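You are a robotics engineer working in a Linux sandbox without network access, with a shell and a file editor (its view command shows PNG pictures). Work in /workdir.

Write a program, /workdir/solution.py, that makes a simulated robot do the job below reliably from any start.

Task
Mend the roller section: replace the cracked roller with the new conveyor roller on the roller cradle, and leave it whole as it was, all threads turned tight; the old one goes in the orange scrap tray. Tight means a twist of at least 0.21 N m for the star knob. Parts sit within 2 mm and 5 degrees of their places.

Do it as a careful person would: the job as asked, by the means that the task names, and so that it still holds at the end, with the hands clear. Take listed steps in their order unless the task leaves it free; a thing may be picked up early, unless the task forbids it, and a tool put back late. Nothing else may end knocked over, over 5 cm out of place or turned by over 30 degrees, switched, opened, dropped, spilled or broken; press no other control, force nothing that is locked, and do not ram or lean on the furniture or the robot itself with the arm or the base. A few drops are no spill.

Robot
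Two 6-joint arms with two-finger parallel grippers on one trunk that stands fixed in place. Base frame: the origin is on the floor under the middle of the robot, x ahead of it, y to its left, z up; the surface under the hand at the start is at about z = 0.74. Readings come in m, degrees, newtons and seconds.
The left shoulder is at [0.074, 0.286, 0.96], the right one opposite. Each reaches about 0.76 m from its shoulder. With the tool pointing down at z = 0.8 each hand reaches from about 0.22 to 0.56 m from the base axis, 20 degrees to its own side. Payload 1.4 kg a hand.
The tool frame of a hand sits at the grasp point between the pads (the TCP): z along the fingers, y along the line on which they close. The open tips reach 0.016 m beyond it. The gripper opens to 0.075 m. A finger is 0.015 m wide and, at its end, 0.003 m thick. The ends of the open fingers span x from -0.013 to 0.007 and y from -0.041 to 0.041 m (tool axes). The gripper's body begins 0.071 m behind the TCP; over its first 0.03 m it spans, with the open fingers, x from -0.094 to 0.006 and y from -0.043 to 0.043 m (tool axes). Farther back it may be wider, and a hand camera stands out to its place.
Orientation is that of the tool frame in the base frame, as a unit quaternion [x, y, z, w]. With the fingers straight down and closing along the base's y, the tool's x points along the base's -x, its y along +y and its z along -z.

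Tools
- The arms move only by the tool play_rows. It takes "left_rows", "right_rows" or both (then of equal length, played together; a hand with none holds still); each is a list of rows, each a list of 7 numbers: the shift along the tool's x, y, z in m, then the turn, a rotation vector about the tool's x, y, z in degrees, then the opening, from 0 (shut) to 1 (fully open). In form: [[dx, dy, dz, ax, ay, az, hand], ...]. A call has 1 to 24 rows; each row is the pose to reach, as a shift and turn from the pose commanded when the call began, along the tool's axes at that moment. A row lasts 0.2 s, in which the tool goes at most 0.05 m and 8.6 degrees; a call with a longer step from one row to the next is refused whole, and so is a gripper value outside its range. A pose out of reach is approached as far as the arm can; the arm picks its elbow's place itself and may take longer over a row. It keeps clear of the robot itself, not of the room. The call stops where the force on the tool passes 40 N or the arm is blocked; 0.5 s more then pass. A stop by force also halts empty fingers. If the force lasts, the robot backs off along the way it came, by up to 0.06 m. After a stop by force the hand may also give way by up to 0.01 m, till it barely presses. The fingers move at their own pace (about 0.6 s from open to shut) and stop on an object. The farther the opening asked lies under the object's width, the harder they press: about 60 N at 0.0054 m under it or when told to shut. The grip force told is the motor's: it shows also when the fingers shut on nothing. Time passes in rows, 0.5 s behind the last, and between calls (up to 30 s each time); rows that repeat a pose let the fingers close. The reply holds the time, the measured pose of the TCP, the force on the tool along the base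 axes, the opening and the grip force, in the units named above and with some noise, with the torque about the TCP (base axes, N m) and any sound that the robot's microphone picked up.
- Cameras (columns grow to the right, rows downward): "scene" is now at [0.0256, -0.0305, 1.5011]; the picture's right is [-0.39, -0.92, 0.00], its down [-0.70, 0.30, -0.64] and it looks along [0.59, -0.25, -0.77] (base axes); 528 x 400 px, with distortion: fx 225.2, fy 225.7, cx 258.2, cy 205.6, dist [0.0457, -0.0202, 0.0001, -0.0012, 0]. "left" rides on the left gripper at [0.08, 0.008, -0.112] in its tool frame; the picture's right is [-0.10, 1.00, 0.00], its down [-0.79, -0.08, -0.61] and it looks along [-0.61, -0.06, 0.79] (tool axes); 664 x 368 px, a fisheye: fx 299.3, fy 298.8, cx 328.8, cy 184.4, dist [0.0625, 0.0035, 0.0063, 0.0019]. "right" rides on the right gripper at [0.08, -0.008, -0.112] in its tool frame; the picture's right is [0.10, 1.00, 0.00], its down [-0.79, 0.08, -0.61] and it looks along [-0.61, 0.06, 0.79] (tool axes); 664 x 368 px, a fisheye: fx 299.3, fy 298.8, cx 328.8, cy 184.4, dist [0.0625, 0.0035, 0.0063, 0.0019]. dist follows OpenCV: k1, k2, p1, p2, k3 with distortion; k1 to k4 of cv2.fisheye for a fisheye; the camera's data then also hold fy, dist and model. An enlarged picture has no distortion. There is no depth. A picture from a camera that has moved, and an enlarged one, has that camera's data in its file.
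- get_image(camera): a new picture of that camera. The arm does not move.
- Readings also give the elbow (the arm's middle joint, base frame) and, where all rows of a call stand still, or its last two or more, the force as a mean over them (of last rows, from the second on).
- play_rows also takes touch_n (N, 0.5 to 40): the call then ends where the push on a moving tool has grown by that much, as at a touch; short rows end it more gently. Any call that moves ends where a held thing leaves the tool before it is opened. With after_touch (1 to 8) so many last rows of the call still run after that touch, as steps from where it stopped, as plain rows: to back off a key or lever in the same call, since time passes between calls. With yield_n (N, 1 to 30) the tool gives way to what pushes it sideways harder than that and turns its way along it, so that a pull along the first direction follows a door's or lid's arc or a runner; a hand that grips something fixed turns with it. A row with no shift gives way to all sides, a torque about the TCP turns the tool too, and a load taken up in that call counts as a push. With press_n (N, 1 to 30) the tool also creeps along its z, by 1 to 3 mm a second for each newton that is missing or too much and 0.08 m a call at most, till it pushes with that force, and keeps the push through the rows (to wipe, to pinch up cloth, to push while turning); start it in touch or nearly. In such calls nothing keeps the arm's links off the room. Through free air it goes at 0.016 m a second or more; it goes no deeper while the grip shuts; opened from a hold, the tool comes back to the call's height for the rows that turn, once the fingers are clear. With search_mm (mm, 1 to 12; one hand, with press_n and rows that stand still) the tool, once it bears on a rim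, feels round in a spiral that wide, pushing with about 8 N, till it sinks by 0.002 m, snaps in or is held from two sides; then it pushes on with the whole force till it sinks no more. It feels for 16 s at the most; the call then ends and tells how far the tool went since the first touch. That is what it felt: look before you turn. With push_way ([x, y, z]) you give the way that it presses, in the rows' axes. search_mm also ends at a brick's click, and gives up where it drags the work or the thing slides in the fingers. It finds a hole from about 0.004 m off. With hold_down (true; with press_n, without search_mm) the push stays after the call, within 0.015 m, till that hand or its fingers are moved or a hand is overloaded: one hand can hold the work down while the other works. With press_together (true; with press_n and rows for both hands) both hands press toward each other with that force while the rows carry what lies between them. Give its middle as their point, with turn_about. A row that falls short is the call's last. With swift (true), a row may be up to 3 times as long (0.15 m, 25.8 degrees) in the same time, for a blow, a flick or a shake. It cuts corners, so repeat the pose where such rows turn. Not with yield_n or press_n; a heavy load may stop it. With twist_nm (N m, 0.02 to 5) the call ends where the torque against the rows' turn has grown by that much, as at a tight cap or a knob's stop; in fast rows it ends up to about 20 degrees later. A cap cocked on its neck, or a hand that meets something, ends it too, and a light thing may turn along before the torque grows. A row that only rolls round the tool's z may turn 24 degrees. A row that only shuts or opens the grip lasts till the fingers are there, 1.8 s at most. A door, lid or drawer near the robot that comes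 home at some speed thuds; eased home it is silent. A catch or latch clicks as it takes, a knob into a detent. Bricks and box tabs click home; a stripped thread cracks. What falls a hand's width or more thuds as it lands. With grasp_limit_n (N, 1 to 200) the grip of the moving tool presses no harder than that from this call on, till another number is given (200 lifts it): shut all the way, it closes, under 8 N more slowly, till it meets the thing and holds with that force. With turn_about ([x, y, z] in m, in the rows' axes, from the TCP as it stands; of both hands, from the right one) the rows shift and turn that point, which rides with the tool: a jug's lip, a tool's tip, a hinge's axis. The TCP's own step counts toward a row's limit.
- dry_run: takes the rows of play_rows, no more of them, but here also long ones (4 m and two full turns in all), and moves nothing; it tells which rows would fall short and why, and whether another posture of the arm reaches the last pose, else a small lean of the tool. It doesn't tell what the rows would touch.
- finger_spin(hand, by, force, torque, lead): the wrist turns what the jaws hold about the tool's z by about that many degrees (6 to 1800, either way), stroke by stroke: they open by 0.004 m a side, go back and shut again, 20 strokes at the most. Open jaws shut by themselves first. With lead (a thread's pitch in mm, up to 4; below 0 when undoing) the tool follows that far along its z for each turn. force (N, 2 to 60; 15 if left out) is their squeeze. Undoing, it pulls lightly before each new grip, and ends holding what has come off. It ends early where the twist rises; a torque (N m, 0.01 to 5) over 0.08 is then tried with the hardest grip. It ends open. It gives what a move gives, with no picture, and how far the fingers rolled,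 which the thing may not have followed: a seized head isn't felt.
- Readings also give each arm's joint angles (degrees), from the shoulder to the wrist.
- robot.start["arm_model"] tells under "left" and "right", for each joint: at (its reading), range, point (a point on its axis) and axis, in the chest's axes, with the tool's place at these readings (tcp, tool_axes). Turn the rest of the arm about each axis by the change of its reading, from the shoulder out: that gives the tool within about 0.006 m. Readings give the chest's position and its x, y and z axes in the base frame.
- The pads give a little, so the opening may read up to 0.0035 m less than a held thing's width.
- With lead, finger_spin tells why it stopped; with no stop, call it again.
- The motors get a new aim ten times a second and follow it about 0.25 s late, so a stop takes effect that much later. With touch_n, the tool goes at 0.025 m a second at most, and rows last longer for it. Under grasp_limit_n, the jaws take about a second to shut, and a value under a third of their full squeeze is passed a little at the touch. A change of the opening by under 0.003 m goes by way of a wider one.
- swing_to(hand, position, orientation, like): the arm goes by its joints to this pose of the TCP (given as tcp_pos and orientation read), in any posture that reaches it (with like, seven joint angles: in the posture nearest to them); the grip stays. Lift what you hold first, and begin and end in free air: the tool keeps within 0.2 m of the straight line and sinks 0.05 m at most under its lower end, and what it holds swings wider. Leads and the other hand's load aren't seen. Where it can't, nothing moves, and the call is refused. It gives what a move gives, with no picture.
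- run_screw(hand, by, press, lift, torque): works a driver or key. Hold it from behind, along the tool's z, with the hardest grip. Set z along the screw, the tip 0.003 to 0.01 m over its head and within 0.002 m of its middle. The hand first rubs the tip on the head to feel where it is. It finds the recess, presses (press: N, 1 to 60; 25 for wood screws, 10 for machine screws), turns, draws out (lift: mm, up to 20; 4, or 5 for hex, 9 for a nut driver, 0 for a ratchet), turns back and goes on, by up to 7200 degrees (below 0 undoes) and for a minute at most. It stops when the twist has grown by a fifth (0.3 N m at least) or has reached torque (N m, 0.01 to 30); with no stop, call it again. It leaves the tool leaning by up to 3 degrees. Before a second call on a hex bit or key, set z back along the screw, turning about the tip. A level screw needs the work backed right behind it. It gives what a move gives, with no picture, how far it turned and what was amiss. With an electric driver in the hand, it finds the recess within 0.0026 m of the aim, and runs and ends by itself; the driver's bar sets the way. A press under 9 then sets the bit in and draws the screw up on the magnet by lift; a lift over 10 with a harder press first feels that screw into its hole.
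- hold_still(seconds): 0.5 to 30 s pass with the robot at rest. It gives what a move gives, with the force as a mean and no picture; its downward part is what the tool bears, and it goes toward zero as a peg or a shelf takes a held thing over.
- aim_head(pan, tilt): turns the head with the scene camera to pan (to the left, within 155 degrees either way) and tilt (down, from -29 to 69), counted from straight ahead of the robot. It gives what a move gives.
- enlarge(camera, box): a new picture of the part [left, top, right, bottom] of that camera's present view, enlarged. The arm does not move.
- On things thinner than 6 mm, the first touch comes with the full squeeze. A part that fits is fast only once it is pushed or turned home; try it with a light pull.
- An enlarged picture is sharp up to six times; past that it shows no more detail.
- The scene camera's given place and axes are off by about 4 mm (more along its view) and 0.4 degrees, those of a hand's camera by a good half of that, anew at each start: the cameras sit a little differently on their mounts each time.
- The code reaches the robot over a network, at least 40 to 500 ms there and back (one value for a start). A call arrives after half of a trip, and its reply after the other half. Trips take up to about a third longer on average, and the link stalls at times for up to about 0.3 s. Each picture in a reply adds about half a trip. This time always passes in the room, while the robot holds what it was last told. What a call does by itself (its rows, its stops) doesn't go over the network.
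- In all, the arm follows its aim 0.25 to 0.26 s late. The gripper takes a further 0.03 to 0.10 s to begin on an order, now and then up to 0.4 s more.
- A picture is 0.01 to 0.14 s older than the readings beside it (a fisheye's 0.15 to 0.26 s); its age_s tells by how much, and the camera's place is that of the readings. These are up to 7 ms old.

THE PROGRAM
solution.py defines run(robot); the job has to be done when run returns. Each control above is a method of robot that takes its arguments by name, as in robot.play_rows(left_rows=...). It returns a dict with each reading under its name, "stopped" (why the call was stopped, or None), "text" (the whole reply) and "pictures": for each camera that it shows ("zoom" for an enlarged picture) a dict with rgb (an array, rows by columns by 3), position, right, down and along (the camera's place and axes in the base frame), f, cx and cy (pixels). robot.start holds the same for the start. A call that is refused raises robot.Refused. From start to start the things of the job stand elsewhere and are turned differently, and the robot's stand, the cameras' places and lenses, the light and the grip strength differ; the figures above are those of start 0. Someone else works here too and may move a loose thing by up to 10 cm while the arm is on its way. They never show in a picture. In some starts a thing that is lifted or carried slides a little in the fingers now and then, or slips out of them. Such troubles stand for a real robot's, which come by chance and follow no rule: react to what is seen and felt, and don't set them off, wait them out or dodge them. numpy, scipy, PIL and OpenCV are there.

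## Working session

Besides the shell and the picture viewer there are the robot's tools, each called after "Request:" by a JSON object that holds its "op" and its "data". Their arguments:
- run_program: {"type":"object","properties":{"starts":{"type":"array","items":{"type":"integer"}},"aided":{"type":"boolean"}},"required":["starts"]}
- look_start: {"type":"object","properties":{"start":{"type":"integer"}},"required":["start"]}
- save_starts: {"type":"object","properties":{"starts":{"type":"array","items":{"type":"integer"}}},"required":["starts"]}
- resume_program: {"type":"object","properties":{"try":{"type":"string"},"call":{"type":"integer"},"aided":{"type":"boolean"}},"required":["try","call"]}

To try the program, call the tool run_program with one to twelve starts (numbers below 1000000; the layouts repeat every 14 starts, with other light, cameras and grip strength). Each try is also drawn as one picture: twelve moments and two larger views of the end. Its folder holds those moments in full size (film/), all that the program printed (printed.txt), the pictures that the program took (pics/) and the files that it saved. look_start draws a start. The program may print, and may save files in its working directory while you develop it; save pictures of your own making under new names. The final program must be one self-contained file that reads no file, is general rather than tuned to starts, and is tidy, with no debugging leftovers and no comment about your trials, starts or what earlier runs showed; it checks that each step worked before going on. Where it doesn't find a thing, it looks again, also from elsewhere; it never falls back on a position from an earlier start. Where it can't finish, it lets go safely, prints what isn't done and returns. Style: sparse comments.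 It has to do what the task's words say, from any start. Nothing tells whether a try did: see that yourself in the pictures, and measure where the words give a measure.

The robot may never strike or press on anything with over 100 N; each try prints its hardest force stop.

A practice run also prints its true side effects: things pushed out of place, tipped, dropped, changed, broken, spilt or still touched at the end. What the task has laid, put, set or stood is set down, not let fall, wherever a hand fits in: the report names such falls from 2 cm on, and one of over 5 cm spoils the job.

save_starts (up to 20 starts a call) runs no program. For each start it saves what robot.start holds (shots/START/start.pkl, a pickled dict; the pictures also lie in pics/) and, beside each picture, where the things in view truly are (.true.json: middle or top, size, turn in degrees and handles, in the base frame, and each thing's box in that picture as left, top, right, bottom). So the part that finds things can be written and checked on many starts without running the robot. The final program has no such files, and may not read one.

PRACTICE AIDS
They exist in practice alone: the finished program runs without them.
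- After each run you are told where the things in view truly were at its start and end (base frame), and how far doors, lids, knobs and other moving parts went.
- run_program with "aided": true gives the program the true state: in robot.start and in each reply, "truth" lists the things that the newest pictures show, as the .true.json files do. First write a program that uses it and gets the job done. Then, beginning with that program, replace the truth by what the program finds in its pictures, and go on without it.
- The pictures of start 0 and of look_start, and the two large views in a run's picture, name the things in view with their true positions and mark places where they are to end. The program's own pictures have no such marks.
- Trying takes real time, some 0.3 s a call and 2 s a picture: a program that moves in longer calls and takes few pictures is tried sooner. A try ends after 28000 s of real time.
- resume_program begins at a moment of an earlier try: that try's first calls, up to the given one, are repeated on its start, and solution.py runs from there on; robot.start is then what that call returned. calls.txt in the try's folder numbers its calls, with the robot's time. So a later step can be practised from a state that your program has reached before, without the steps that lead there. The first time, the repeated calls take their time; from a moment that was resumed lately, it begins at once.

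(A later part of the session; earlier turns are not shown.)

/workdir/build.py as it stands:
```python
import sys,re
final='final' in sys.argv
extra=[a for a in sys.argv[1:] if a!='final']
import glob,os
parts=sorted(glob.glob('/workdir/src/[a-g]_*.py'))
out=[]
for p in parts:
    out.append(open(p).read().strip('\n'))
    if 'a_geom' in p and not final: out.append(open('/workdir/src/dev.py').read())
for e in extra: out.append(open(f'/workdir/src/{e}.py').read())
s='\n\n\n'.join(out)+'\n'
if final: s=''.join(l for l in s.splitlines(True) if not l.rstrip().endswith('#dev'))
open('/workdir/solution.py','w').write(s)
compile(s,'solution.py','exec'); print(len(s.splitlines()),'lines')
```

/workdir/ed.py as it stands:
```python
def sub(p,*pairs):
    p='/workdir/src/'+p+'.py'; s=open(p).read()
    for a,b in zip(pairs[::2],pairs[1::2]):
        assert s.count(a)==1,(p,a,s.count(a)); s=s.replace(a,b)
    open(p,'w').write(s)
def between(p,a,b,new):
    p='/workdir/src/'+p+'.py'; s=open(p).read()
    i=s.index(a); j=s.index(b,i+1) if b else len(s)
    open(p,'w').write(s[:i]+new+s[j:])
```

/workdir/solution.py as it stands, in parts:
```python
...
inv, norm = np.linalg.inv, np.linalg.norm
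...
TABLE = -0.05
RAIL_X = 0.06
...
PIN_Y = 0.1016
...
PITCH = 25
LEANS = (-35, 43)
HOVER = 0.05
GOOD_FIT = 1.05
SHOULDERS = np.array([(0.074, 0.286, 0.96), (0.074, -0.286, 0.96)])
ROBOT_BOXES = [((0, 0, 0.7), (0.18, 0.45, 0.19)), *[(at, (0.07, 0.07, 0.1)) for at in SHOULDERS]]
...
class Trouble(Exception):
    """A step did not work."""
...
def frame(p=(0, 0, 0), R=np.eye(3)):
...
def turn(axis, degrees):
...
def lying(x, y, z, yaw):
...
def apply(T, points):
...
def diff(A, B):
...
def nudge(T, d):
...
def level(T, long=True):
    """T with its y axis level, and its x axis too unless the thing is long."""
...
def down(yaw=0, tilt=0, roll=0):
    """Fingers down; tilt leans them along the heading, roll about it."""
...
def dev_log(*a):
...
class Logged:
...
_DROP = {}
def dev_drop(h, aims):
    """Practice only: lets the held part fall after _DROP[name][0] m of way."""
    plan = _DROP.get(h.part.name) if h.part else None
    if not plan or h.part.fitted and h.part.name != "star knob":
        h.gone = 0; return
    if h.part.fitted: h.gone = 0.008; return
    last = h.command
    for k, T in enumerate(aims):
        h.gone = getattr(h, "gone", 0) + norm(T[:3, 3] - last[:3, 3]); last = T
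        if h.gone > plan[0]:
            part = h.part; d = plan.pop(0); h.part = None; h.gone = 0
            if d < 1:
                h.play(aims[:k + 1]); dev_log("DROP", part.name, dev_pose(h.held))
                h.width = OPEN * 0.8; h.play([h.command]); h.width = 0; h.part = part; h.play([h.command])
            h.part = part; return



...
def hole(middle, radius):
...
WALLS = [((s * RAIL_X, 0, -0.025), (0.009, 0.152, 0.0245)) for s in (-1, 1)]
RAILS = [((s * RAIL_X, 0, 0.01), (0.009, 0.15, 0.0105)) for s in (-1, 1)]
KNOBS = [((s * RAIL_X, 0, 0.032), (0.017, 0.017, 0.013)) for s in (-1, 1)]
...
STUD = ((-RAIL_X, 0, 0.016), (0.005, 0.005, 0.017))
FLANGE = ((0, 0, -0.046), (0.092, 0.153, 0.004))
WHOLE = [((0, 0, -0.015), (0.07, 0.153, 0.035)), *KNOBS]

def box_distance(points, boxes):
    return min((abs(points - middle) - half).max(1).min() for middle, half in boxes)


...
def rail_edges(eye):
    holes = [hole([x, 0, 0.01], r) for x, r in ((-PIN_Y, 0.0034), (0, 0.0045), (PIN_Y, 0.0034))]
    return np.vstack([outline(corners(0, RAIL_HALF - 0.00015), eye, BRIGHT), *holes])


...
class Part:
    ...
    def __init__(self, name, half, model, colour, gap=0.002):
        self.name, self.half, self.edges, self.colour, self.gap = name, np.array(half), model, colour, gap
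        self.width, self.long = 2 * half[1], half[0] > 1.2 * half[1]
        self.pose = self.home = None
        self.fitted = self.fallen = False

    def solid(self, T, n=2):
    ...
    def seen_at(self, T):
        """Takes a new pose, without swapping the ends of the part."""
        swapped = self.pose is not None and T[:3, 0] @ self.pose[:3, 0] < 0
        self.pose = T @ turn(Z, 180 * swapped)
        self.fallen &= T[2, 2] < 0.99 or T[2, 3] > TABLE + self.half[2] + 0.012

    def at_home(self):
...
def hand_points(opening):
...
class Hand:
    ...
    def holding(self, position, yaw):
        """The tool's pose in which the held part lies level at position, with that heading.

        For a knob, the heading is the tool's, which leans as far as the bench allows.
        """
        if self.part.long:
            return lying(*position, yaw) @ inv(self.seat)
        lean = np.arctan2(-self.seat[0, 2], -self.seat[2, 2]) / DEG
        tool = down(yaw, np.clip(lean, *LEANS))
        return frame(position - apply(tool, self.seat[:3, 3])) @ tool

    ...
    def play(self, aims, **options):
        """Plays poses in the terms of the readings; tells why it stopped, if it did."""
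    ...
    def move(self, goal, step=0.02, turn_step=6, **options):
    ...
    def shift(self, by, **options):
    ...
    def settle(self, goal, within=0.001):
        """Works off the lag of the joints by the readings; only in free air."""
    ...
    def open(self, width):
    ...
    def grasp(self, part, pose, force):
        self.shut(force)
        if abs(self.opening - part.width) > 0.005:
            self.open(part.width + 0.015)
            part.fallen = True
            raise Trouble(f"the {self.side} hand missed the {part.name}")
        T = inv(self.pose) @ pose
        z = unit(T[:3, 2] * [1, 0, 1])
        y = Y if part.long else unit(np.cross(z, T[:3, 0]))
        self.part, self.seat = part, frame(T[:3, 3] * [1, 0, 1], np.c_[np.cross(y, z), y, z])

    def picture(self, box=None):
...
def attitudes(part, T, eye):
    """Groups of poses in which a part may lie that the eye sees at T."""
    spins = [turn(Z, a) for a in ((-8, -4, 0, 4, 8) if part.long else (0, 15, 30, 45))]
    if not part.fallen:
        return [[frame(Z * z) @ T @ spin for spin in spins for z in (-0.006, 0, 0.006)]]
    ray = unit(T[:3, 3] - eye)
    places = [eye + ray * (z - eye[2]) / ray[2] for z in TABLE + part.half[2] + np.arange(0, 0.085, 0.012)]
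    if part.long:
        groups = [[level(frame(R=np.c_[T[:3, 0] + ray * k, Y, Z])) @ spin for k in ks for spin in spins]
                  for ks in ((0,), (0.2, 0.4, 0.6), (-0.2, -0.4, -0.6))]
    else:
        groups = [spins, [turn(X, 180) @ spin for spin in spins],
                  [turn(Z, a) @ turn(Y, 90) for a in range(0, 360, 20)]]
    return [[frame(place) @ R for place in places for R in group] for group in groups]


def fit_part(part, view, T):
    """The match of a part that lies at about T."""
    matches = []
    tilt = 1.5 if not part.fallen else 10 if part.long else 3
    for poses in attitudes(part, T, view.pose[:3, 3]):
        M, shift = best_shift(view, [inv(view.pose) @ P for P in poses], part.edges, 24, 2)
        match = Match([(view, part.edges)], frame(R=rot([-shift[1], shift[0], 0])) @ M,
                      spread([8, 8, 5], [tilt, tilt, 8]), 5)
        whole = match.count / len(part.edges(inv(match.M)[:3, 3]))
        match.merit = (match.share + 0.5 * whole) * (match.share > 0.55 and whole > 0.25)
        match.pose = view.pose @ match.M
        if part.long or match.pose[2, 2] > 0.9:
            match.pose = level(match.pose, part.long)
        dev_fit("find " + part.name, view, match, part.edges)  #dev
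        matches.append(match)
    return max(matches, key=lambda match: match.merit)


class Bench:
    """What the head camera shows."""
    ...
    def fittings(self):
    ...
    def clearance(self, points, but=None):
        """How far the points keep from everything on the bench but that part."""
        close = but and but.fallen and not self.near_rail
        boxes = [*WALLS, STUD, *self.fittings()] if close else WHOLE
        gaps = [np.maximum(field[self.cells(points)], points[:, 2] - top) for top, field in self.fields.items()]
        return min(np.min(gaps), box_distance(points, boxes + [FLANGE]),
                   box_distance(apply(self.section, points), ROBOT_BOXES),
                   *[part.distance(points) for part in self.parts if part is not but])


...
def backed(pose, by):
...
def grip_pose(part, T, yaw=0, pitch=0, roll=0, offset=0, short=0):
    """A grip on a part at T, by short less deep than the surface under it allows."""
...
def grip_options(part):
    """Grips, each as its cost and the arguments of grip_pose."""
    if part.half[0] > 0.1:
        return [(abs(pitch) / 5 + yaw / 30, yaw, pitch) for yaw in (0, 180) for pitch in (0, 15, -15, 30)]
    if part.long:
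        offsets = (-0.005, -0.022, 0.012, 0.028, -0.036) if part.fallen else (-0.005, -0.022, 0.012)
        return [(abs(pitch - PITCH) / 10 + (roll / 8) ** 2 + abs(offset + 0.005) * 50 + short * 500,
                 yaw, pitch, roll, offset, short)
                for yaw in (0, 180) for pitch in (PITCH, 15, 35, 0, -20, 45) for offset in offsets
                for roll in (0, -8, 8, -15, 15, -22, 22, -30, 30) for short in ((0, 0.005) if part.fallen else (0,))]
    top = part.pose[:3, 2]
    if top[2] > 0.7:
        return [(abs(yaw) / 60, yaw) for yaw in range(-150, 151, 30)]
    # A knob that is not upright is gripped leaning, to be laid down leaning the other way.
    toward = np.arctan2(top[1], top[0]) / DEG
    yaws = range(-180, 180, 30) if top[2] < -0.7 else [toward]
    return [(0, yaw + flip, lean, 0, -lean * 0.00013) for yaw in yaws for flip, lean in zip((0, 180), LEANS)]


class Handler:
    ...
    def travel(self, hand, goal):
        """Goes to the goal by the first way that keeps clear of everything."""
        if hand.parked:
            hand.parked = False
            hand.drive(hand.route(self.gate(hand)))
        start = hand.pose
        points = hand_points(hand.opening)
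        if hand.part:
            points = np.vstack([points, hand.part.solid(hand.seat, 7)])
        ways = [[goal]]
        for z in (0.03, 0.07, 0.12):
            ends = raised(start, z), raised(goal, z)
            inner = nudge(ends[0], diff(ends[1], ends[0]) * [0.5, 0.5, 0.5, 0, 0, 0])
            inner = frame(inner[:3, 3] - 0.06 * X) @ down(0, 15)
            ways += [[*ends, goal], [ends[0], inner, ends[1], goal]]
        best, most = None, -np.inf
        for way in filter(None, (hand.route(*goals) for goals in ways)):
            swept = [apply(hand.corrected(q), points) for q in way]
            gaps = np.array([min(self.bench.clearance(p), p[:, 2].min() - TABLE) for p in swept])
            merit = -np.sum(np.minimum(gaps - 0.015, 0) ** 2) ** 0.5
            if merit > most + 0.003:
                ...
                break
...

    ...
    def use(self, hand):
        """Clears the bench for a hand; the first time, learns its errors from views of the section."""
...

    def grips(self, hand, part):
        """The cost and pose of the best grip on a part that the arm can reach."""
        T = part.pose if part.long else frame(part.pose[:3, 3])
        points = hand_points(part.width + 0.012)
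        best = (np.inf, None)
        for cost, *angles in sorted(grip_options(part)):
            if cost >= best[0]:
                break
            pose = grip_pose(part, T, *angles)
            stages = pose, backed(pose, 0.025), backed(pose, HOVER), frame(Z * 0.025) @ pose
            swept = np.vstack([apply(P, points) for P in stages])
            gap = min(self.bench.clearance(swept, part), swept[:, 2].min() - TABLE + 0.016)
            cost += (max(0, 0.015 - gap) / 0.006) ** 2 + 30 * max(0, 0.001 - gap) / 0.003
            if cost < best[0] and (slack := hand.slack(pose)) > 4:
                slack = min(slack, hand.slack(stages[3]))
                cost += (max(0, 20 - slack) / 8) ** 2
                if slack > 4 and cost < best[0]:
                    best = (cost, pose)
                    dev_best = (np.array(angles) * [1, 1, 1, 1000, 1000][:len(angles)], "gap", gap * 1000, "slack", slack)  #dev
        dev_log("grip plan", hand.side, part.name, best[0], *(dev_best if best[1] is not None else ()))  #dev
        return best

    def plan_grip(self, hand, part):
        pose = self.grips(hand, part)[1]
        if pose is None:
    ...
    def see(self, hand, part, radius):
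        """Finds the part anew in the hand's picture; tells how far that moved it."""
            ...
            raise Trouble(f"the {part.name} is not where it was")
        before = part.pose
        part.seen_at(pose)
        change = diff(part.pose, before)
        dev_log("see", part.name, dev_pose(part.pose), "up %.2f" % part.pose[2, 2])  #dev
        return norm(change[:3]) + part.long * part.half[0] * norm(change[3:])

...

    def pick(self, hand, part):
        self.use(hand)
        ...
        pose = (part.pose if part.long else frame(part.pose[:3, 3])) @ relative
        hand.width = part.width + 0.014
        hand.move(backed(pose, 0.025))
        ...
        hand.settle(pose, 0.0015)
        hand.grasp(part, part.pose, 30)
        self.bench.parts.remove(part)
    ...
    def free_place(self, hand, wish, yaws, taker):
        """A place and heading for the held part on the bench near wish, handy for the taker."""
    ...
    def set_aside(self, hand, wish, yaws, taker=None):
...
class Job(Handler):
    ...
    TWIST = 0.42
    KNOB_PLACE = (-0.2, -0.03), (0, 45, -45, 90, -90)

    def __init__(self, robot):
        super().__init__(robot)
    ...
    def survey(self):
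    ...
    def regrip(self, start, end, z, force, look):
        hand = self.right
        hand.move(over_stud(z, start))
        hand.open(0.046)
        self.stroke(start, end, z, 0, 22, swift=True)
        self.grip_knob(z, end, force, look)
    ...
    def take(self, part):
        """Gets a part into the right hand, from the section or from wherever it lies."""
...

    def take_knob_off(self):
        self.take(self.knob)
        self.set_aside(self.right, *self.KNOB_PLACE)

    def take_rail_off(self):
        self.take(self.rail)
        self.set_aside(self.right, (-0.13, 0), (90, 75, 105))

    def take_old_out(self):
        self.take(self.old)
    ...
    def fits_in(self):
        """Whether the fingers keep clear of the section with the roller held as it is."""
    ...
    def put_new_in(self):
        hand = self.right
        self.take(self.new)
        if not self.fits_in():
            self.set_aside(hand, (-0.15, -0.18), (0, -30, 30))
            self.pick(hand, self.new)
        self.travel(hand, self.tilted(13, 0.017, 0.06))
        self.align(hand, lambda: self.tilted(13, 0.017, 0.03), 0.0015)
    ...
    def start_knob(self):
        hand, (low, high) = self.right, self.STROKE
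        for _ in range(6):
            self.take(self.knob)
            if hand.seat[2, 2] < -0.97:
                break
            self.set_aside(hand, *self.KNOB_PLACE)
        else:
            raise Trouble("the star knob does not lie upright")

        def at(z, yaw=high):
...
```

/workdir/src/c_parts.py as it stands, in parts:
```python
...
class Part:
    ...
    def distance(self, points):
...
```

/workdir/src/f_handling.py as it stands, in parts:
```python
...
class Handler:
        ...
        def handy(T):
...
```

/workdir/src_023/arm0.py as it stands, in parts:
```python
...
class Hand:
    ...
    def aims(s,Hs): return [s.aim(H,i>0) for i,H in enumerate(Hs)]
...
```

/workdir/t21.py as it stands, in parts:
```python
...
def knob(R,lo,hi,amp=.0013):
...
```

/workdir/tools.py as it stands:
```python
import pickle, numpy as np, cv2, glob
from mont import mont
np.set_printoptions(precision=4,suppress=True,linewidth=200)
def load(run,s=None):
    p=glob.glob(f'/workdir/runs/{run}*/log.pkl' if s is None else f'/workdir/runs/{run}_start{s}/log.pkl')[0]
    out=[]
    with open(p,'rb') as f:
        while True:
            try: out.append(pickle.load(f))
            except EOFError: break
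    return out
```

View /workdir/pics/a.png

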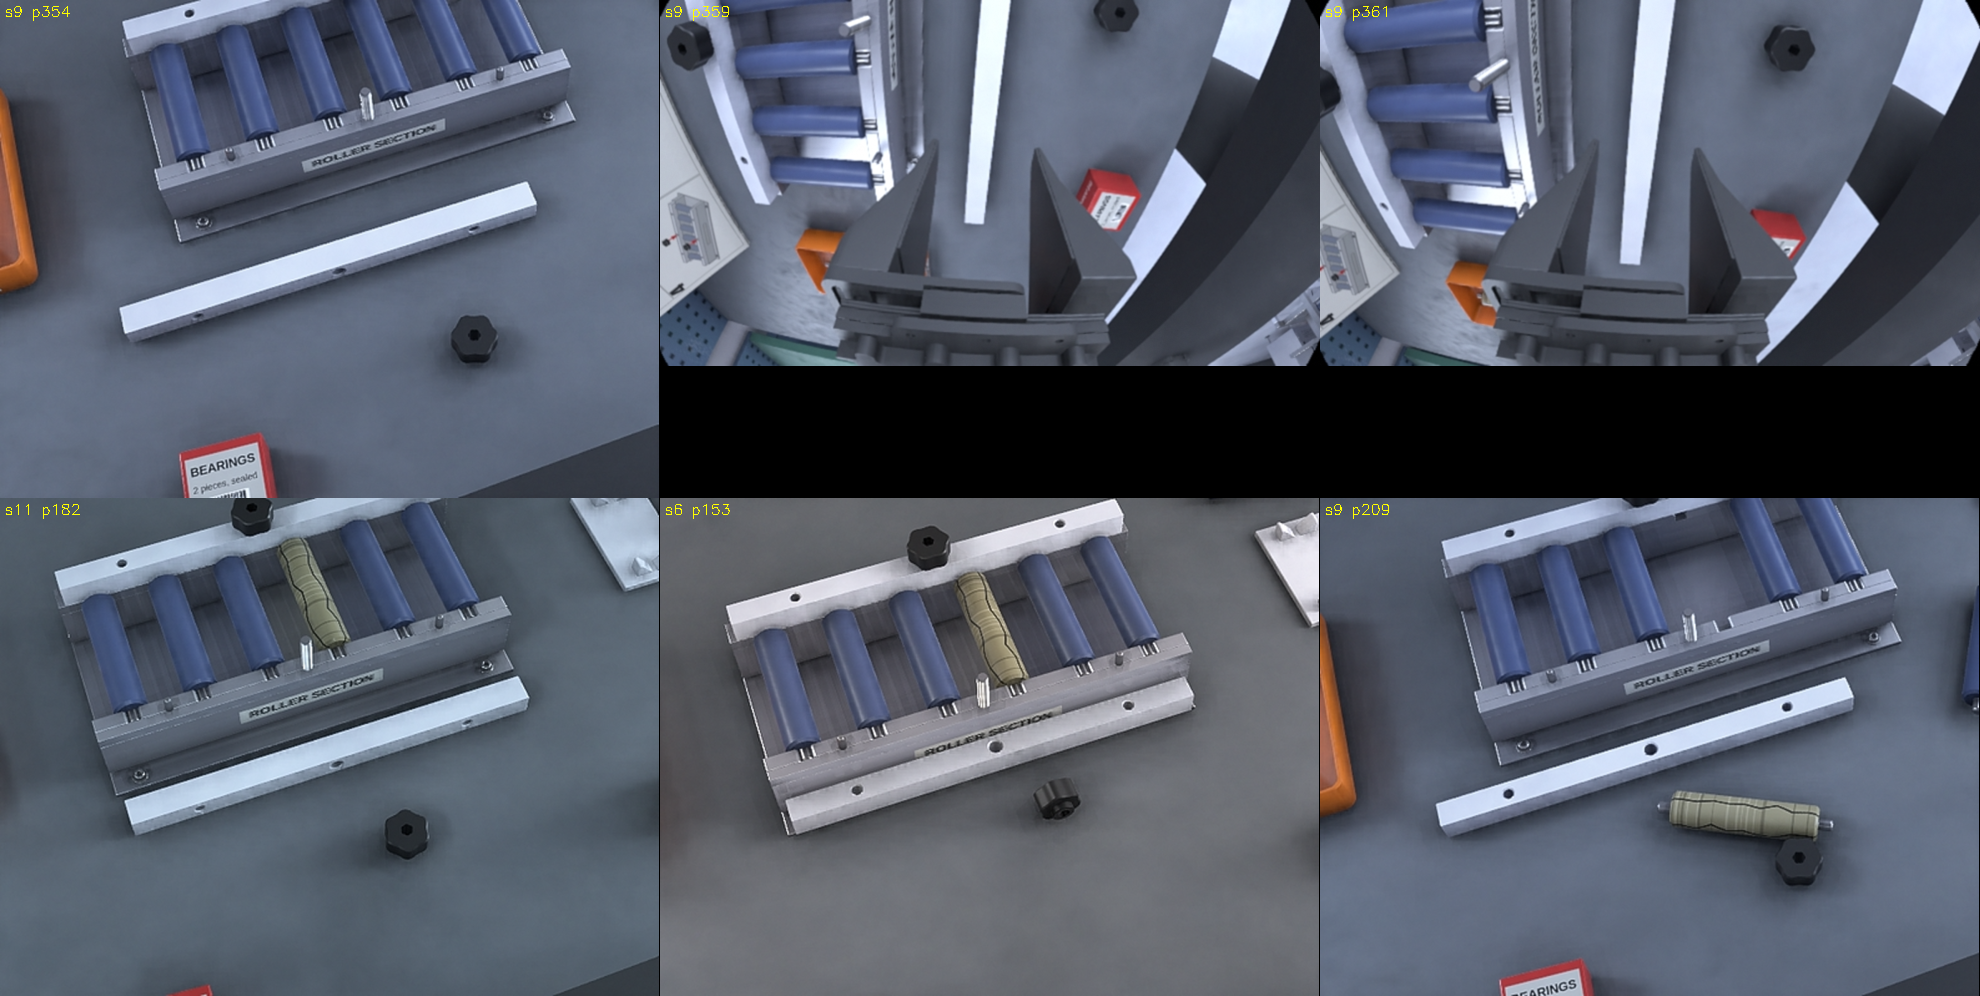

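```bash
cd /workdir; cp -r src src_026; python3 - <<'E'
from ed import *
sub('a_geom','LEANS = (-35, 43)\n','LEANS = (-35, 43)\nTIP_OVER = 56\n')
sub('c_parts','''    holes = [hole([x, 0, 0.01], r) for x, r in ((-PIN_Y, 0.0034), (0, 0.0045), (PIN_Y, 0.0034))]
''','''    holes = [hole([x, 0, 0.01 * np.sign(eye[2])], r) for x, r in ((-PIN_Y, 0.0034), (0, 0.0045), (PIN_Y, 0.0034))
             if abs(eye[2]) > 0.4 * abs(eye[1]) + 0.01]
''','''        self.width, self.long = 2 * half[1], half[0] > 1.2 * half[1]
''','''        self.width, self.long, self.bar = 2 * half[1], half[0] > 1.2 * half[1], half[0] > 10 * half[1]
''','''        self.fallen &= T[2, 2] < 0.99 or T[2, 3] > TABLE + self.half[2] + 0.012
''','''        if T[2, 2] > 0.99 and T[2, 3] < TABLE + self.half[2] + 0.012:
            self.fallen &= box_distance(self.solid(T, 5), WHOLE) < 0.025

    def stance(self):
        """The frame in which grips on it are given."""
        return level(self.pose) if self.long else frame(self.pose[:3, 3])
''')
sub('d_arm','''        For a knob, the heading is the tool's, which leans as far as the bench allows.
        """
        if self.part.long:
            return lying(*position, yaw) @ inv(self.seat)
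''','''        For a knob, the heading is the tool's. A part that is not upright in the fingers is
        turned as far toward upright as the bench allows.
        """
        if self.part.long:
            return lying(*position, yaw) @ turn(X, (TIP_OVER - 90) * round(self.seat[1, 2])) @ inv(self.seat)
''','''        self.part, self.seat = part, frame(T[:3, 3] * [1, 0, 1], np.c_[np.cross(y, z), y, z])
''','''        on_its_side = part.bar and self.opening > part.width + 0.0003
        self.part = part
        self.seat = frame(T[:3, 3] * [1, 0, 1], np.c_[np.cross(y, z), y, z]) @ turn(X, -90 * on_its_side)
''')
sub('e_bench','''                  for ks in ((0,), (0.2, 0.4, 0.6), (-0.2, -0.4, -0.6))]
    else:
        groups = [spins, [turn(X, 180) @ spin for spin in spins],
                  [turn(Z, a) @ turn(Y, 90) for a in range(0, 360, 20)]]
''','''                  for ks in ((0,), (0.2, 0.4, 0.6), (-0.2, -0.4, -0.6))]
        if part.bar:
            groups.append([R @ turn(X, 90) for R in groups[0]])
    else:
        groups = [spins, [turn(X, 180) @ spin for spin in spins],
                  [turn(Z, a) @ turn(Y, 90) @ turn(Z, 30) for a in range(0, 360, 20)]]
''','''        if part.long or match.pose[2, 2] > 0.9:
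''','''        if match.pose[2, 2] > 0.9 or part.long and abs(poses[0][2, 1]) < 0.7:
''','''    return max(matches, key=lambda match: match.merit)


class Bench''','''    return max(matches, key=lambda match: match.merit * (1 - min(0.07, 6 * abs(match.pose[2, 3] - TABLE - 0.011))))


class Bench''','''        close = but and but.fallen and not self.near_rail
        boxes = [*WALLS, STUD, *self.fittings()] if close else WHOLE
''','''        boxes = [*WALLS, FLANGE, *self.fittings(), *([RAILS[0], KNOBS[0]] if self.near_rail else [STUD])]
''','box_distance(points, boxes + [FLANGE])','box_distance(points, boxes)')
sub('f_handling','''    if part.half[0] > 0.1:
        return [(abs(pitch) / 5 + yaw / 30, yaw, pitch) for yaw in (0, 180) for pitch in (0, 15, -15, 30)]
''','''    if part.bar:
        return [(abs(pitch) / 5 + yaw / 30 + abs(offset) * 300, yaw, pitch, 0, offset, 0.003 * (part.pose[2, 2] < 0.7))
                for yaw in (0, 180) for pitch in (0, 15, -15, 30) for offset in (0, 0.025, -0.025)]
''','''    return [(0, yaw + flip, lean, 0, -lean * 0.00013) for yaw in yaws for flip, lean in zip((0, 180), LEANS)]
''','''    return [(8 * (lean == 0), yaw + flip, lean, 0, -lean * 0.00013)
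            for yaw in yaws for flip, most in zip((0, 180), LEANS) for lean in (most, 0)]
''','hand.part.solid(hand.seat, 7)])','hand.part.solid(hand.seat, 9)])')
between('f_handling','    def grips(self, hand, part):','    def plan_grip','''    def grips(self, hand, part):
        """The cost and pose of the best grip on a part that the arm can reach and look along."""
        points = hand_points(part.width + 0.012)
        sightline = np.linspace(hand.mount[:3, 3] - Z * LOOK, np.zeros(3), 20)
        best = (np.inf, None)
        for cost, *angles in sorted(grip_options(part)):
            if cost >= best[0]:
                break
            pose = grip_pose(part, part.stance(), *angles)
            stages = pose, frame(Z * 0.025) @ pose, backed(pose, HOVER), backed(pose, 0.025)
            swept = np.vstack([apply(P, points) for P in stages])
            gap = min(self.bench.clearance(swept, part), swept[:, 2].min() - TABLE + 0.016)
            cost += (max(0, 0.015 - gap) / 0.006) ** 2 + 30 * max(0, 0.001 - gap) / 0.003
            cost += 20 * (box_distance(apply(hand.section @ pose, sightline), ROBOT_BOXES) < 0.01)
            if cost < best[0] and (slack := hand.slack(pose)) > 4:
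                slack = min(slack, *map(hand.slack, stages[1:3]))
                cost += (max(0, 20 - slack) / 8) ** 2
                if slack > 4 and cost < best[0]:
                    best = (cost, pose)
                    dev_best = (np.array(angles) * [1, 1, 1, 1000, 1000][:len(angles)], "gap", gap * 1000, "slack", slack)  #dev
        dev_log("grip plan", hand.side, part.name, best[0], *(dev_best if best[1] is not None else ()))  #dev
        return best

''')
sub('a_geom','HOVER = 0.05\n','LOOK, HOVER = 0.11, 0.05\n')
between('f_handling','    def pick(self, hand, part):','        hand.width = part.width + 0.014','''    def drag(self, hand, part):
        """Draws a part away from the near wall, with the fingertips on its top."""
        pose = frame(part.pose[:3, 3] + Z * (part.half[2] + 0.016) - X * 0.002) @ down(90)
        hand.width = 0.002
        self.travel(hand, backed(pose, HOVER))
        hand.move(backed(pose, 0.006), 0.01)
        hand.settle(backed(pose, 0.006))
        hand.touching = True
        for by in (-Z * 0.022, -X * 0.055, Z * 0.06):
            hand.shift(by, step=0.008)
        part.pose = frame(-X * 0.04) @ part.pose
        hand.open(part.width + 0.03)

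    def pick(self, hand, part):
        self.use(hand)
        hand.open(part.width + 0.03)
        pose = self.plan_grip(hand, part)
        self.travel(hand, backed(pose, next(by for by in (LOOK, 0.08, HOVER) if hand.slack(backed(pose, by)) > 4)))
        self.see(hand, part, 0.14)
        for _ in range(4):
            if part.bar and -RAIL_X - 0.03 < part.pose[0, 3] < -RAIL_X and part.pose[2, 3] < -0.02:
                self.drag(hand, part)
            pose = self.plan_grip(hand, part)
            relative = inv(part.stance()) @ pose
            self.travel(hand, backed(pose, HOVER))
            if self.see(hand, part, 0.12) < 0.012:
                break
        else:
            raise Trouble(f"the {part.name} does not lie still")
        pose = part.stance() @ relative
''')
sub('f_handling','hand.grasp(part, part.pose, 30)','hand.grasp(part, part.stance() if part.long else part.pose, 30)',
'''        change = diff(part.pose, before)
''','''        change = diff(part.stance(), before)
''','''        before = part.pose
        part.seen_at''','''        before = part.stance()
        part.seen_at''','norm(change[:3]) + part.long * part.half[0] * norm(change[3:])','norm(change[:3]) + part.half[0] * norm(change[3:])')
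sub('g_job','''    KNOB_PLACE = (-0.2, -0.03), (0, 45, -45, 90, -90)
''','''    KNOB_PLACE = (-0.2, -0.03), (0, 45, -45, 90, -90)
    RAIL_PLACE = (-0.13, 0), (90, 75, 105)
''','''    def take_knob_off(self):
''','''    def take_well(self, part, well, put_aside):
        """Takes a part, and grips it anew on the bench till it is held well."""
        for _ in range(6):
            self.take(part)
            if well():
                return
            put_aside()
        raise Trouble(f"the {part.name} does not lie so that it can be fitted")

    def knob_aside(self):
        self.set_aside(self.right, (-0.2, -0.03), (0, 45, -45, 90, -90))

    def rail_aside(self):
        if abs(self.right.seat[1, 2]) > 0.7:
            self.set_aside(self.right, (-0.13, 0), (-90, -60, -120, -30, 0, 30, 60, 90, 120))
        else:
            self.set_aside(self.right, (-0.13, 0), (90, 75, 105))

    def take_knob_off(self):
''','''        self.take(self.knob)
        self.set_aside(self.right, *self.KNOB_PLACE)
''','''        self.take(self.knob)
        self.knob_aside()
''','''        self.set_aside(self.right, (-0.13, 0), (90, 75, 105))

    def take_old_out''','''        self.rail_aside()

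    def take_old_out''','''    KNOB_PLACE = (-0.2, -0.03), (0, 45, -45, 90, -90)
    RAIL_PLACE = (-0.13, 0), (90, 75, 105)
''','','''        self.take(self.new)
        if not self.fits_in():
            self.set_aside(hand, (-0.15, -0.18), (0, -30, 30))
            self.pick(hand, self.new)
''','''        self.take_well(self.new, self.fits_in, lambda: self.set_aside(hand, (-0.15, -0.18), (0, -30, 30)))
''','''        hand = self.right
        self.take(self.rail)

''','''        hand = self.right
        self.take_well(self.rail, lambda: hand.seat[2, 2] < -0.8 and abs(hand.seat[0, 3]) < 0.015, self.rail_aside)

''','''        for _ in range(6):
            self.take(self.knob)
            if hand.seat[2, 2] < -0.97:
                break
            self.set_aside(hand, *self.KNOB_PLACE)
        else:
            raise Trouble("the star knob does not lie upright")
''','''        self.take_well(self.knob, lambda: hand.seat[2, 2] < -0.97, self.knob_aside)
''')
E
python3 build.py; cat > replay.py <<'E'
"""job(run,start) -> Job after survey, from logged replies"""
from tools import load
import numpy as np,solution as S
from solution import *
S.dev_fit=lambda *a:None; S.dev_play=lambda *a:None
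class Done(Exception): pass
class R:
    class Refused(Exception): pass
    def __init__(s,L): s.start=L[0][2]; s.L=[x for x in L[1:] if x[0]!='note']; s.i=0
    def __getattr__(s,k):
        def f(**kw):
            if s.i>=len(s.L) or s.L[s.i][0]!=k: raise Done(k,s.i)
            s.i+=1; return s.L[s.i-1][2]
        return f
def job(run,s,quiet=True):
    L=load(run,s); j=Job(R(L)); lg=S.dev_log
    if quiet: S.dev_log=lambda *a:None
    j.survey(); S.dev_log=lg; return j
E
cat > t30.py <<'E'
from replay import *
import time
for s in (9,11,6,4,1,3,5,8):
    j=job('026',s); h=j.right; b=j.bench; r=j.rail; r.fitted=b.near_rail=False
    j.knob.pose=frame((-.2,-.03,-.04)); b.parts.append(j.knob)
    r.pose=lying(-.12,0,-.041,90)@turn(X,90); r.fallen=True
    c,pose=j.grips(h,r); h.part=r; h.seat=inv(pose)@r.stance()@turn(X,-90)
    t=time.time()
    try:
        pl=j.free_place(h,(-0.13, 0), (-90, -60, -120, -30, 0, 30, 60, 90, 120),None); P=h.holding(*pl)
        print(s,'seat z',h.seat[:3,2],'tool z',P[:3,2]*10,'part z',(P@h.seat)[:3,2]*10,'slack',h.slack(P),h.slack(backed(P,.05)),'clear',b.clearance(apply(P,hand_points(.034)))*1000,'low',(apply(P,hand_points(.02))[:,2].min()-r.solid(P@h.seat)[:,2].min())*1000,time.time()-t)
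    except Trouble as e: print(s,e)
E
python3 t30.py 2>&1 | grep -v "grip plan"
```

```text
1729 lines
Still running in the background as job /tmp/bash_jobs.1000/730e03fd58f5 (pid 7577).
```

```bash
cd /workdir; kill -- -$(cat /tmp/bash_jobs.1000/730e03fd58f5/pid); sed -i 's/for s in (9,11,6,4,1,3,5,8)/for s in (9,)/' t30.py; timeout 400 python3 -u t30.py 2>&1 | tail
```

```text
grip plan right guide rail 1.0421006944444366 [0.0 0.0 0.0 0.0 3.0] gap 8.875000000000021 slack 37.152273069259124
free place guide rail 18.35350804115525 [-140.0  250.0  -40.0] -30
9 seat z [-0.0  1.0 -0.0] tool z [ 4.1  7.2 -5.6] part z [2.8 4.8 8.3] slack 35.86055149919224 36.77346286667222 clear 11.460000649094582 low 1.4272376066301051 115.54879260063171
```

```bash
cd /workdir; python3 - <<'E'
from ed import *
between('f_handling','''        best = (np.inf, None)
        for yaw in yaws:''','''        dev_log("free place"''','''        def crowding(points):
            return (max(0, 0.02 - self.bench.clearance(points)) / 0.005) ** 2

        best = (np.inf, None)
        for yaw in yaws:
            origin = hand.holding((0, 0, 0), yaw)
            own = part.solid(origin @ hand.seat, 9)
            body = np.vstack([apply(origin, points), own])
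            costs = 30 * norm(places[:, :2] - wish, axis=1) + abs(yaw - yaws[0]) / 30
            for i in np.argsort(costs):
                if costs[i] >= best[0]:
                    break
                if costs[i] + crowding(body[::23] + places[i]) >= best[0]:
                    continue
                cost = costs[i] + crowding(body + places[i])
                cost += sum((max(0, 0.04 - other.distance(own + places[i])) / 0.012) ** 2 for other in self.bench.parts)
                pose = frame(places[i]) @ origin
                if cost < best[0] and hand.slack(pose) > 15 and handy(pose @ hand.seat):
                    best = (cost, (places[i], yaw))
''')
E
python3 build.py;  sed -i 's/for s in (9,)/for s in (9,11,6,4,1,3,5,8)/' t30.py; timeout 550 python3 -u t30.py 2>&1 | grep -v "grip plan" | cut -c1-170
```

```text
1734 lines
free place guide rail 18.35350804115525 [-140.0  250.0  -40.0] -30
9 seat z [-0.0  1.0 -0.0] tool z [ 4.1  7.2 -5.6] part z [2.8 4.8 8.3] slack 35.86055149919224 36.77346286667222 clear 11.460000649094582 low 1.4272376066301051 22.101726
free place guide rail 16.828660443832995 [-150.0 -170.0  -40.0] 0
11 seat z [-0.0  1.0 -0.0] tool z [ 0.0  8.3 -5.6] part z [0.0 5.6 8.3] slack 20.70356973887691 8.102790535372941 clear 7.640000432729721 low 1.4272376066301051 22.402264
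free place guide rail 15.915482363880226 [-140.0  250.0  -40.0] -30
6 seat z [-0.0  1.0 -0.0] tool z [ 4.1  7.2 -5.6] part z [2.8 4.8 8.3] slack 38.24851601406611 38.76056797844266 clear 11.460000649094582 low 1.4272376066301051 25.311196
free place guide rail 16.105469081003967 [-140.0  260.0  -40.0] -30
4 seat z [-0.0  1.0 -0.0] tool z [ 4.1  7.2 -5.6] part z [2.8 4.8 8.3] slack 35.19680522020246 33.11139197156447 clear 11.460000649094582 low 1.4272376066301051 26.452207
free place guide rail 21.626374028399308 [-100.0 -150.0  -40.0] -30
1 seat z [-0.0  1.0 -0.0] tool z [ 4.1  7.2 -5.6] part z [2.8 4.8 8.3] slack 32.217892214693165 32.08010891883908 clear 7.507372547645427 low 1.4272376066301051 23.750596
free place guide rail 16.12865543888929 [-140.0  260.0  -40.0] -30
3 seat z [-0.0  1.0 -0.0] tool z [ 4.1  7.2 -5.6] part z [2.8 4.8 8.3] slack 36.62948633305131 35.6539449405864 clear 11.460000649094582 low 1.4272376066301051 17.2992088
free place guide rail 16.519921077133418 [-140.0  250.0  -40.0] -30
5 seat z [-0.0  1.0 -0.0] tool z [ 4.1  7.2 -5.6] part z [2.8 4.8 8.3] slack 35.52171497482235 36.37368064571234 clear 11.460000649094582 low 1.4272376066301051 23.093422
free place guide rail 16.828660443832995 [-150.0 -170.0  -40.0] 0
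8 seat z [-0.0  1.0 -0.0] tool z [ 0.0  8.3 -5.6] part z [0.0 5.6 8.3] slack 24.512727251987034 11.85850644041653 clear 7.640000432729721 low 1.4272376066301051 18.972655
```

```bash
cd /workdir; python3 build.py; sed -n '/def take(self, part)/,/def scrap_old/p' src/g_job.py; grep -n "take_well" src/g_job.py; sed -n '/def free_place/,/def lay/p' src/f_handling.py | head -50
```

```text
1734 lines
    def take(self, part):
        """Gets a part into the right hand, from the section or from wherever it lies."""
        if not part.fitted:
            return self.fetch(self.right, part)
        self.use(self.right)
        if part is self.knob:
            self.unscrew()
        elif part is self.rail:
            self.lift_rail()
        else:
            self.draw_out(part)

    def take_well(self, part, well, put_aside):
        """Takes a part, and grips it anew on the bench till it is held well."""
        for _ in range(6):
            self.take(part)
            if well():
                return
            put_aside()
        raise Trouble(f"the {part.name} does not lie so that it can be fitted")

    def knob_aside(self):
        self.set_aside(self.right, (-0.2, -0.03), (0, 45, -45, 90, -90))

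    def rail_aside(self):
        if abs(self.right.seat[1, 2]) > 0.7:
            self.set_aside(self.right, (-0.13, 0), (-90, -60, -120, -30, 0, 30, 60, 90, 120))
        else:
            self.set_aside(self.right, (-0.13, 0), (90, 75, 105))

    def take_knob_off(self):
        self.take(self.knob)
        self.knob_aside()

    def take_rail_off(self):
        self.take(self.rail)
        self.rail_aside()

    def take_old_out(self):
        self.take(self.old)
        self.set_aside(self.right, self.HAND_OVER, (0, 30, 60, 90), self.left)

    def scrap_old(self):
145:    def take_well(self, part, well, put_aside):
236:        self.take_well(self.new, self.fits_in, lambda: self.set_aside(hand, (-0.15, -0.18), (0, -30, 30)))
253:        self.take_well(self.rail, lambda: hand.seat[2, 2] < -0.8 and abs(hand.seat[0, 3]) < 0.015, self.rail_aside)
275:        self.take_well(self.knob, lambda: hand.seat[2, 2] < -0.97, self.knob_aside)
    def free_place(self, hand, wish, yaws, taker):
        """A place and heading for the held part on the bench near wish, handy for the taker."""
        part = hand.part
        points = hand_points(part.width + 0.016)
        steps = np.arange(-0.26, 0.261, 0.01)
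        places = np.array([(wish[0] + x, wish[1] + y, TABLE + part.half[2]) for x in steps for y in steps])

        def handy(T):
            poses = [grip_pose(part, T, yaw, PITCH * part.long) for yaw in (0, 180)] if taker else []
            return not taker or any(self.bench.clearance(apply(P, points)) > 0.008 and taker.slack(P) > 15
                                    for P in poses)

        def crowding(points):
            return (max(0, 0.02 - self.bench.clearance(points)) / 0.005) ** 2

        best = (np.inf, None)
        for yaw in yaws:
            origin = hand.holding((0, 0, 0), yaw)
            own = part.solid(origin @ hand.seat, 9)
            body = np.vstack([apply(origin, points), own])
            costs = 30 * norm(places[:, :2] - wish, axis=1) + abs(yaw - yaws[0]) / 30
            for i in np.argsort(costs):
                if costs[i] >= best[0]:
                    break
                if costs[i] + crowding(body[::23] + places[i]) >= best[0]:
                    continue
                cost = costs[i] + crowding(body + places[i])
                cost += sum((max(0, 0.04 - other.distance(own + places[i])) / 0.012) ** 2 for other in self.bench.parts)
                pose = frame(places[i]) @ origin
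                if cost < best[0] and hand.slack(pose) > 15 and handy(pose @ hand.seat):
                    best = (cost, (places[i], yaw))
        dev_log("free place", part.name, best[0], *([best[1][0] * 1000, best[1][1]] if best[1] is not None else []))  #dev
        if best[1] is None:
            raise Trouble(f"there is no room for the {part.name}")
        return best[1]

    def lay(self, hand, pose):
```

```bash
cd /workdir; python3 - <<'E'
from ed import *
sub('g_job','''    def take_knob_off(self):
        self.take(self.knob)
''','''    def take_knob(self):
        self.take_well(self.knob, lambda: self.right.seat[2, 2] < -0.97, self.knob_aside)

    def take_rail(self):
        self.take_well(self.rail, lambda: self.right.seat[2, 2] < -0.8 and abs(self.right.seat[0, 3]) < 0.015,
                       self.rail_aside)

    def take_knob_off(self):
        self.take_knob()
''','''        self.take(self.rail)
        self.rail_aside()''','''        self.take_rail()
        self.rail_aside()''','''        self.take_well(self.rail, lambda: hand.seat[2, 2] < -0.8 and abs(hand.seat[0, 3]) < 0.015, self.rail_aside)
''','''        self.take_rail()
''','''        self.take_well(self.knob, lambda: hand.seat[2, 2] < -0.97, self.knob_aside)
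''','''        self.take_knob()
''')
sub('dev','''        h.gone = getattr(h, "gone", 0) + norm(T[:3, 3] - last[:3, 3]); last = T
        if h.gone > plan[0]:
''','''        step = norm(T[:3, 3] - last[:3, 3]); h.gone = getattr(h, "gone", 0) + step; before, last = last, T
        if h.gone > plan[0]:
            T = nudge(before, diff(T, before) * np.clip(1 - (h.gone - plan[0]) / (step + 1e-9), 0, 1))
''','h.play(aims[:k + 1])','h.play(aims[:k] + [T])')
E
cat > src/x9.py <<'E'
def run(robot):
    robot = Logged(robot)
    rng = np.random.default_rng(int(robot.start["pictures"]["scene"]["rgb"].sum()))
    job = Job(robot)
    def inject(step, name, low, high):
        f = getattr(job, step); todo = [rng.uniform(low, high)]
        def g():
            if todo: _DROP[name] = [todo.pop()]
            f(); _DROP.pop(name, None)
        setattr(job, step, g)
    if rng.random() < 0.5: inject("take_knob_off", "star knob", 0.016, 0.08)
    else: inject("put_knob_on", "star knob", 0.02, 0.2)
    if rng.random() < 0.6: inject("take_rail_off", "guide rail", 0.05, 0.085)
    else: inject("put_rail_on", "guide rail", 0.08, 0.19)
    if rng.random() < 0.4: inject("take_old_out", "cracked roller", 0.045, 0.3)
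    else: inject("put_new_in", "new roller", 0.03, 0.35)
    job.run()
E
python3 build.py x9; python3 -m pyflakes solution.py 2>&1 | head
```

```text
1762 lines
python3.13: No module named pyflakes
```

Request:
{"op": "run_program", "data": {"starts": [6,11,12], "aided": true}}

```text
start 6: the program ran to its end; ended at 457 s after 221 calls; force stops 3, the hardest at 40 N; side effects: none; picture: runs/027_start6/film.png
truly, at the start (base frame, m): conveyor roller middle [0.515, -0.023, 0.785], turned -90.0 degrees; conveyor roller middle [0.515, -0.074, 0.785], turned -90.0 degrees; conveyor roller middle [0.515, -0.125, 0.785], turned -90.0 degrees; conveyor roller middle [0.611, -0.451, 0.752], turned 170.0 degrees; conveyor roller middle [0.515, -0.226, 0.785], turned -90.0 degrees; conveyor roller middle [0.515, -0.277, 0.785], turned -90.0 degrees; guide rail middle [0.455, -0.15, 0.8], turned -90.0 degrees; guide rail middle [0.575, -0.15, 0.8], turned -90.0 degrees; star knob middle [0.455, -0.15, 0.82], turned -90.0 degrees; star knob middle [0.575, -0.15, 0.82], turned -90.0 degrees; cracked roller middle [0.515, -0.175, 0.785], turned -90.0 degrees; orange scrap tray top [0.515, 0.16, 0.744], turned -90.0 degrees; bearing box middle [0.24, 0.01, 0.757], turned -95.0 degrees; photo eye box middle [0.28, -0.41, 0.755], turned -98.0 degrees; scrap tray middle [0.515, 0.16, 0.757], turned -90.0 degrees; roller cradle middle [0.515, -0.45, 0.749], turned -90.0 degrees
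truly, at the end (base frame, m): conveyor roller middle [0.515, -0.023, 0.785], turned -90.0 degrees; conveyor roller middle [0.515, -0.074, 0.785], turned -90.0 degrees; conveyor roller middle [0.515, -0.125, 0.785], turned -90.0 degrees; conveyor roller middle [0.611, -0.451, 0.752], turned 170.0 degrees; conveyor roller middle [0.515, -0.226, 0.785], turned -90.0 degrees; conveyor roller middle [0.515, -0.277, 0.785], turned -90.0 degrees; guide rail middle [0.455, -0.15, 0.8], turned -90.0 degrees; guide rail middle [0.575, -0.15, 0.8], turned -90.0 degrees; star knob middle [0.407, -0.15, 0.75], turned 52.0 degrees; star knob middle [0.575, -0.15, 0.82], turned -90.0 degrees; cracked roller middle [0.515, -0.175, 0.785], turned -90.0 degrees; orange scrap tray top [0.515, 0.16, 0.744], turned -90.0 degrees; photo eye box middle [0.28, -0.41, 0.755], turned -98.0 degrees
Stopped because the right hand missed the star knob. Not done: take the star knob off; take the guide rail off; take the cracked roller out; lay it in the scrap tray; put the new roller in; put the guide rail on; screw the star knob on; tighten it; tighten the far star knob

start 11: the program ran to its end; ended at 860 s after 569 calls; force stops 0; side effects: none; picture: runs/027_start11/film.png
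truly, at the start (base frame, m): conveyor roller middle [0.515, -0.023, 0.785], turned -90.0 degrees; conveyor roller middle [0.515, -0.074, 0.785], turned -90.0 degrees; conveyor roller middle [0.515, -0.125, 0.785], turned -90.0 degrees; conveyor roller middle [0.53, -0.529, 0.752], turned -148.0 degrees; conveyor roller middle [0.515, -0.226, 0.785], turned -90.0 degrees; conveyor roller middle [0.515, -0.277, 0.785], turned -90.0 degrees; guide rail middle [0.455, -0.15, 0.8], turned -90.0 degrees; guide rail middle [0.575, -0.15, 0.8], turned -90.0 degrees; star knob middle [0.455, -0.15, 0.82], turned -90.0 degrees; star knob middle [0.575, -0.15, 0.82], turned -90.0 degrees; cracked roller middle [0.515, -0.175, 0.785], turned -90.0 degrees; orange scrap tray top [0.515, 0.16, 0.744], turned -90.0 degrees; bearing box middle [0.24, 0.01, 0.757], turned -95.0 degrees; photo eye box middle [0.28, -0.41, 0.755], turned -98.0 degrees; scrap tray middle [0.515, 0.16, 0.757], turned -90.0 degrees; roller cradle middle [0.515, -0.448, 0.749], turned -90.0 degrees
truly, at the end (base frame, m): conveyor roller middle [0.515, -0.023, 0.785], turned -90.0 degrees; conveyor roller middle [0.515, -0.074, 0.785], turned -90.0 degrees; conveyor roller middle [0.515, -0.125, 0.785], turned -90.0 degrees; conveyor roller middle [0.516, -0.175, 0.785], turned -90.0 degrees; conveyor roller middle [0.515, -0.226, 0.785], turned -90.0 degrees; conveyor roller middle [0.515, -0.277, 0.785], turned -90.0 degrees; guide rail middle [0.455, -0.15, 0.8], turned -90.0 degrees; guide rail middle [0.575, -0.15, 0.8], turned -90.0 degrees; star knob middle [0.455, -0.15, 0.82], turned 132.0 degrees; star knob middle [0.575, -0.15, 0.82], turned -125.0 degrees; cracked roller middle [0.516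, 0.159, 0.756], turned -90.0 degrees; orange scrap tray top [0.515, 0.16, 0.744], turned -90.0 degrees; photo eye box middle [0.28, -0.41, 0.755], turned -98.0 degrees

start 12: the program ran to its end; ended at 419 s after 190 calls; force stops 0; side effects: section knob0 is still touched; section rail0 is still touched; picture: runs/027_start12/film.png
truly, at the start (base frame, m): conveyor roller middle [0.515, -0.073, 0.785], turned -90.0 degrees; conveyor roller middle [0.515, -0.124, 0.785], turned -90.0 degrees; conveyor roller middle [0.515, -0.175, 0.785], turned -90.0 degrees; conveyor roller middle [0.39, -0.559, 0.752], turned 135.0 degrees; conveyor roller middle [0.515, -0.276, 0.785], turned -90.0 degrees; conveyor roller middle [0.515, -0.327, 0.785], turned -90.0 degrees; guide rail middle [0.455, -0.2, 0.8], turned -90.0 degrees; guide rail middle [0.575, -0.2, 0.8], turned -90.0 degrees; star knob middle [0.455, -0.2, 0.82], turned -90.0 degrees; star knob middle [0.575, -0.2, 0.82], turned -90.0 degrees; cracked roller middle [0.515, -0.225, 0.785], turned -90.0 degrees; orange scrap tray top [0.515, 0.11, 0.744], turned -90.0 degrees; bearing box middle [0.24, -0.04, 0.757], turned -95.0 degrees; photo eye box middle [0.28, -0.46, 0.755], turned -98.0 degrees; scrap tray middle [0.515, 0.11, 0.757], turned -90.0 degrees; roller cradle middle [0.515, -0.5, 0.749], turned -90.0 degrees
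truly, at the end (base frame, m): conveyor roller middle [0.515, -0.073, 0.785], turned -90.0 degrees; conveyor roller middle [0.515, -0.124, 0.785], turned -90.0 degrees; conveyor roller middle [0.515, -0.175, 0.785], turned -90.0 degrees; conveyor roller middle [0.39, -0.559, 0.752], turned 135.0 degrees; conveyor roller middle [0.515, -0.276, 0.785], turned -90.0 degrees; conveyor roller middle [0.515, -0.327, 0.785], turned -90.0 degrees; guide rail middle [0.455, -0.2, 0.8], turned -90.0 degrees; guide rail middle [0.575, -0.2, 0.8], turned -90.0 degrees; star knob middle [0.255, -0.3, 0.766], turned 104.0 degrees; star knob middle [0.575, -0.2, 0.82], turned -90.0 degrees; cracked roller middle [0.515, -0.225, 0.785], turned -90.0 degrees; orange scrap tray top [0.515, 0.11, 0.744], turned -90.0 degrees; photo eye box middle [0.28, -0.46, 0.755], turned -98.0 degrees; bearing box middle [0.24, -0.04, 0.757], turned -95.0 degrees; roller cradle middle [0.515, -0.5, 0.749], turned -90.0 degrees
Stopped because something is in the way of the star knob. Not done: take the star knob off; take the guide rail off; take the cracked roller out; lay it in the scrap tray; put the new roller in; put the guide rail on; screw the star knob on; tighten it; tighten the far star knob
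The hands are not clear: something is in the way of the star knob
The hands are not clear: something is in the way of the star knob
```

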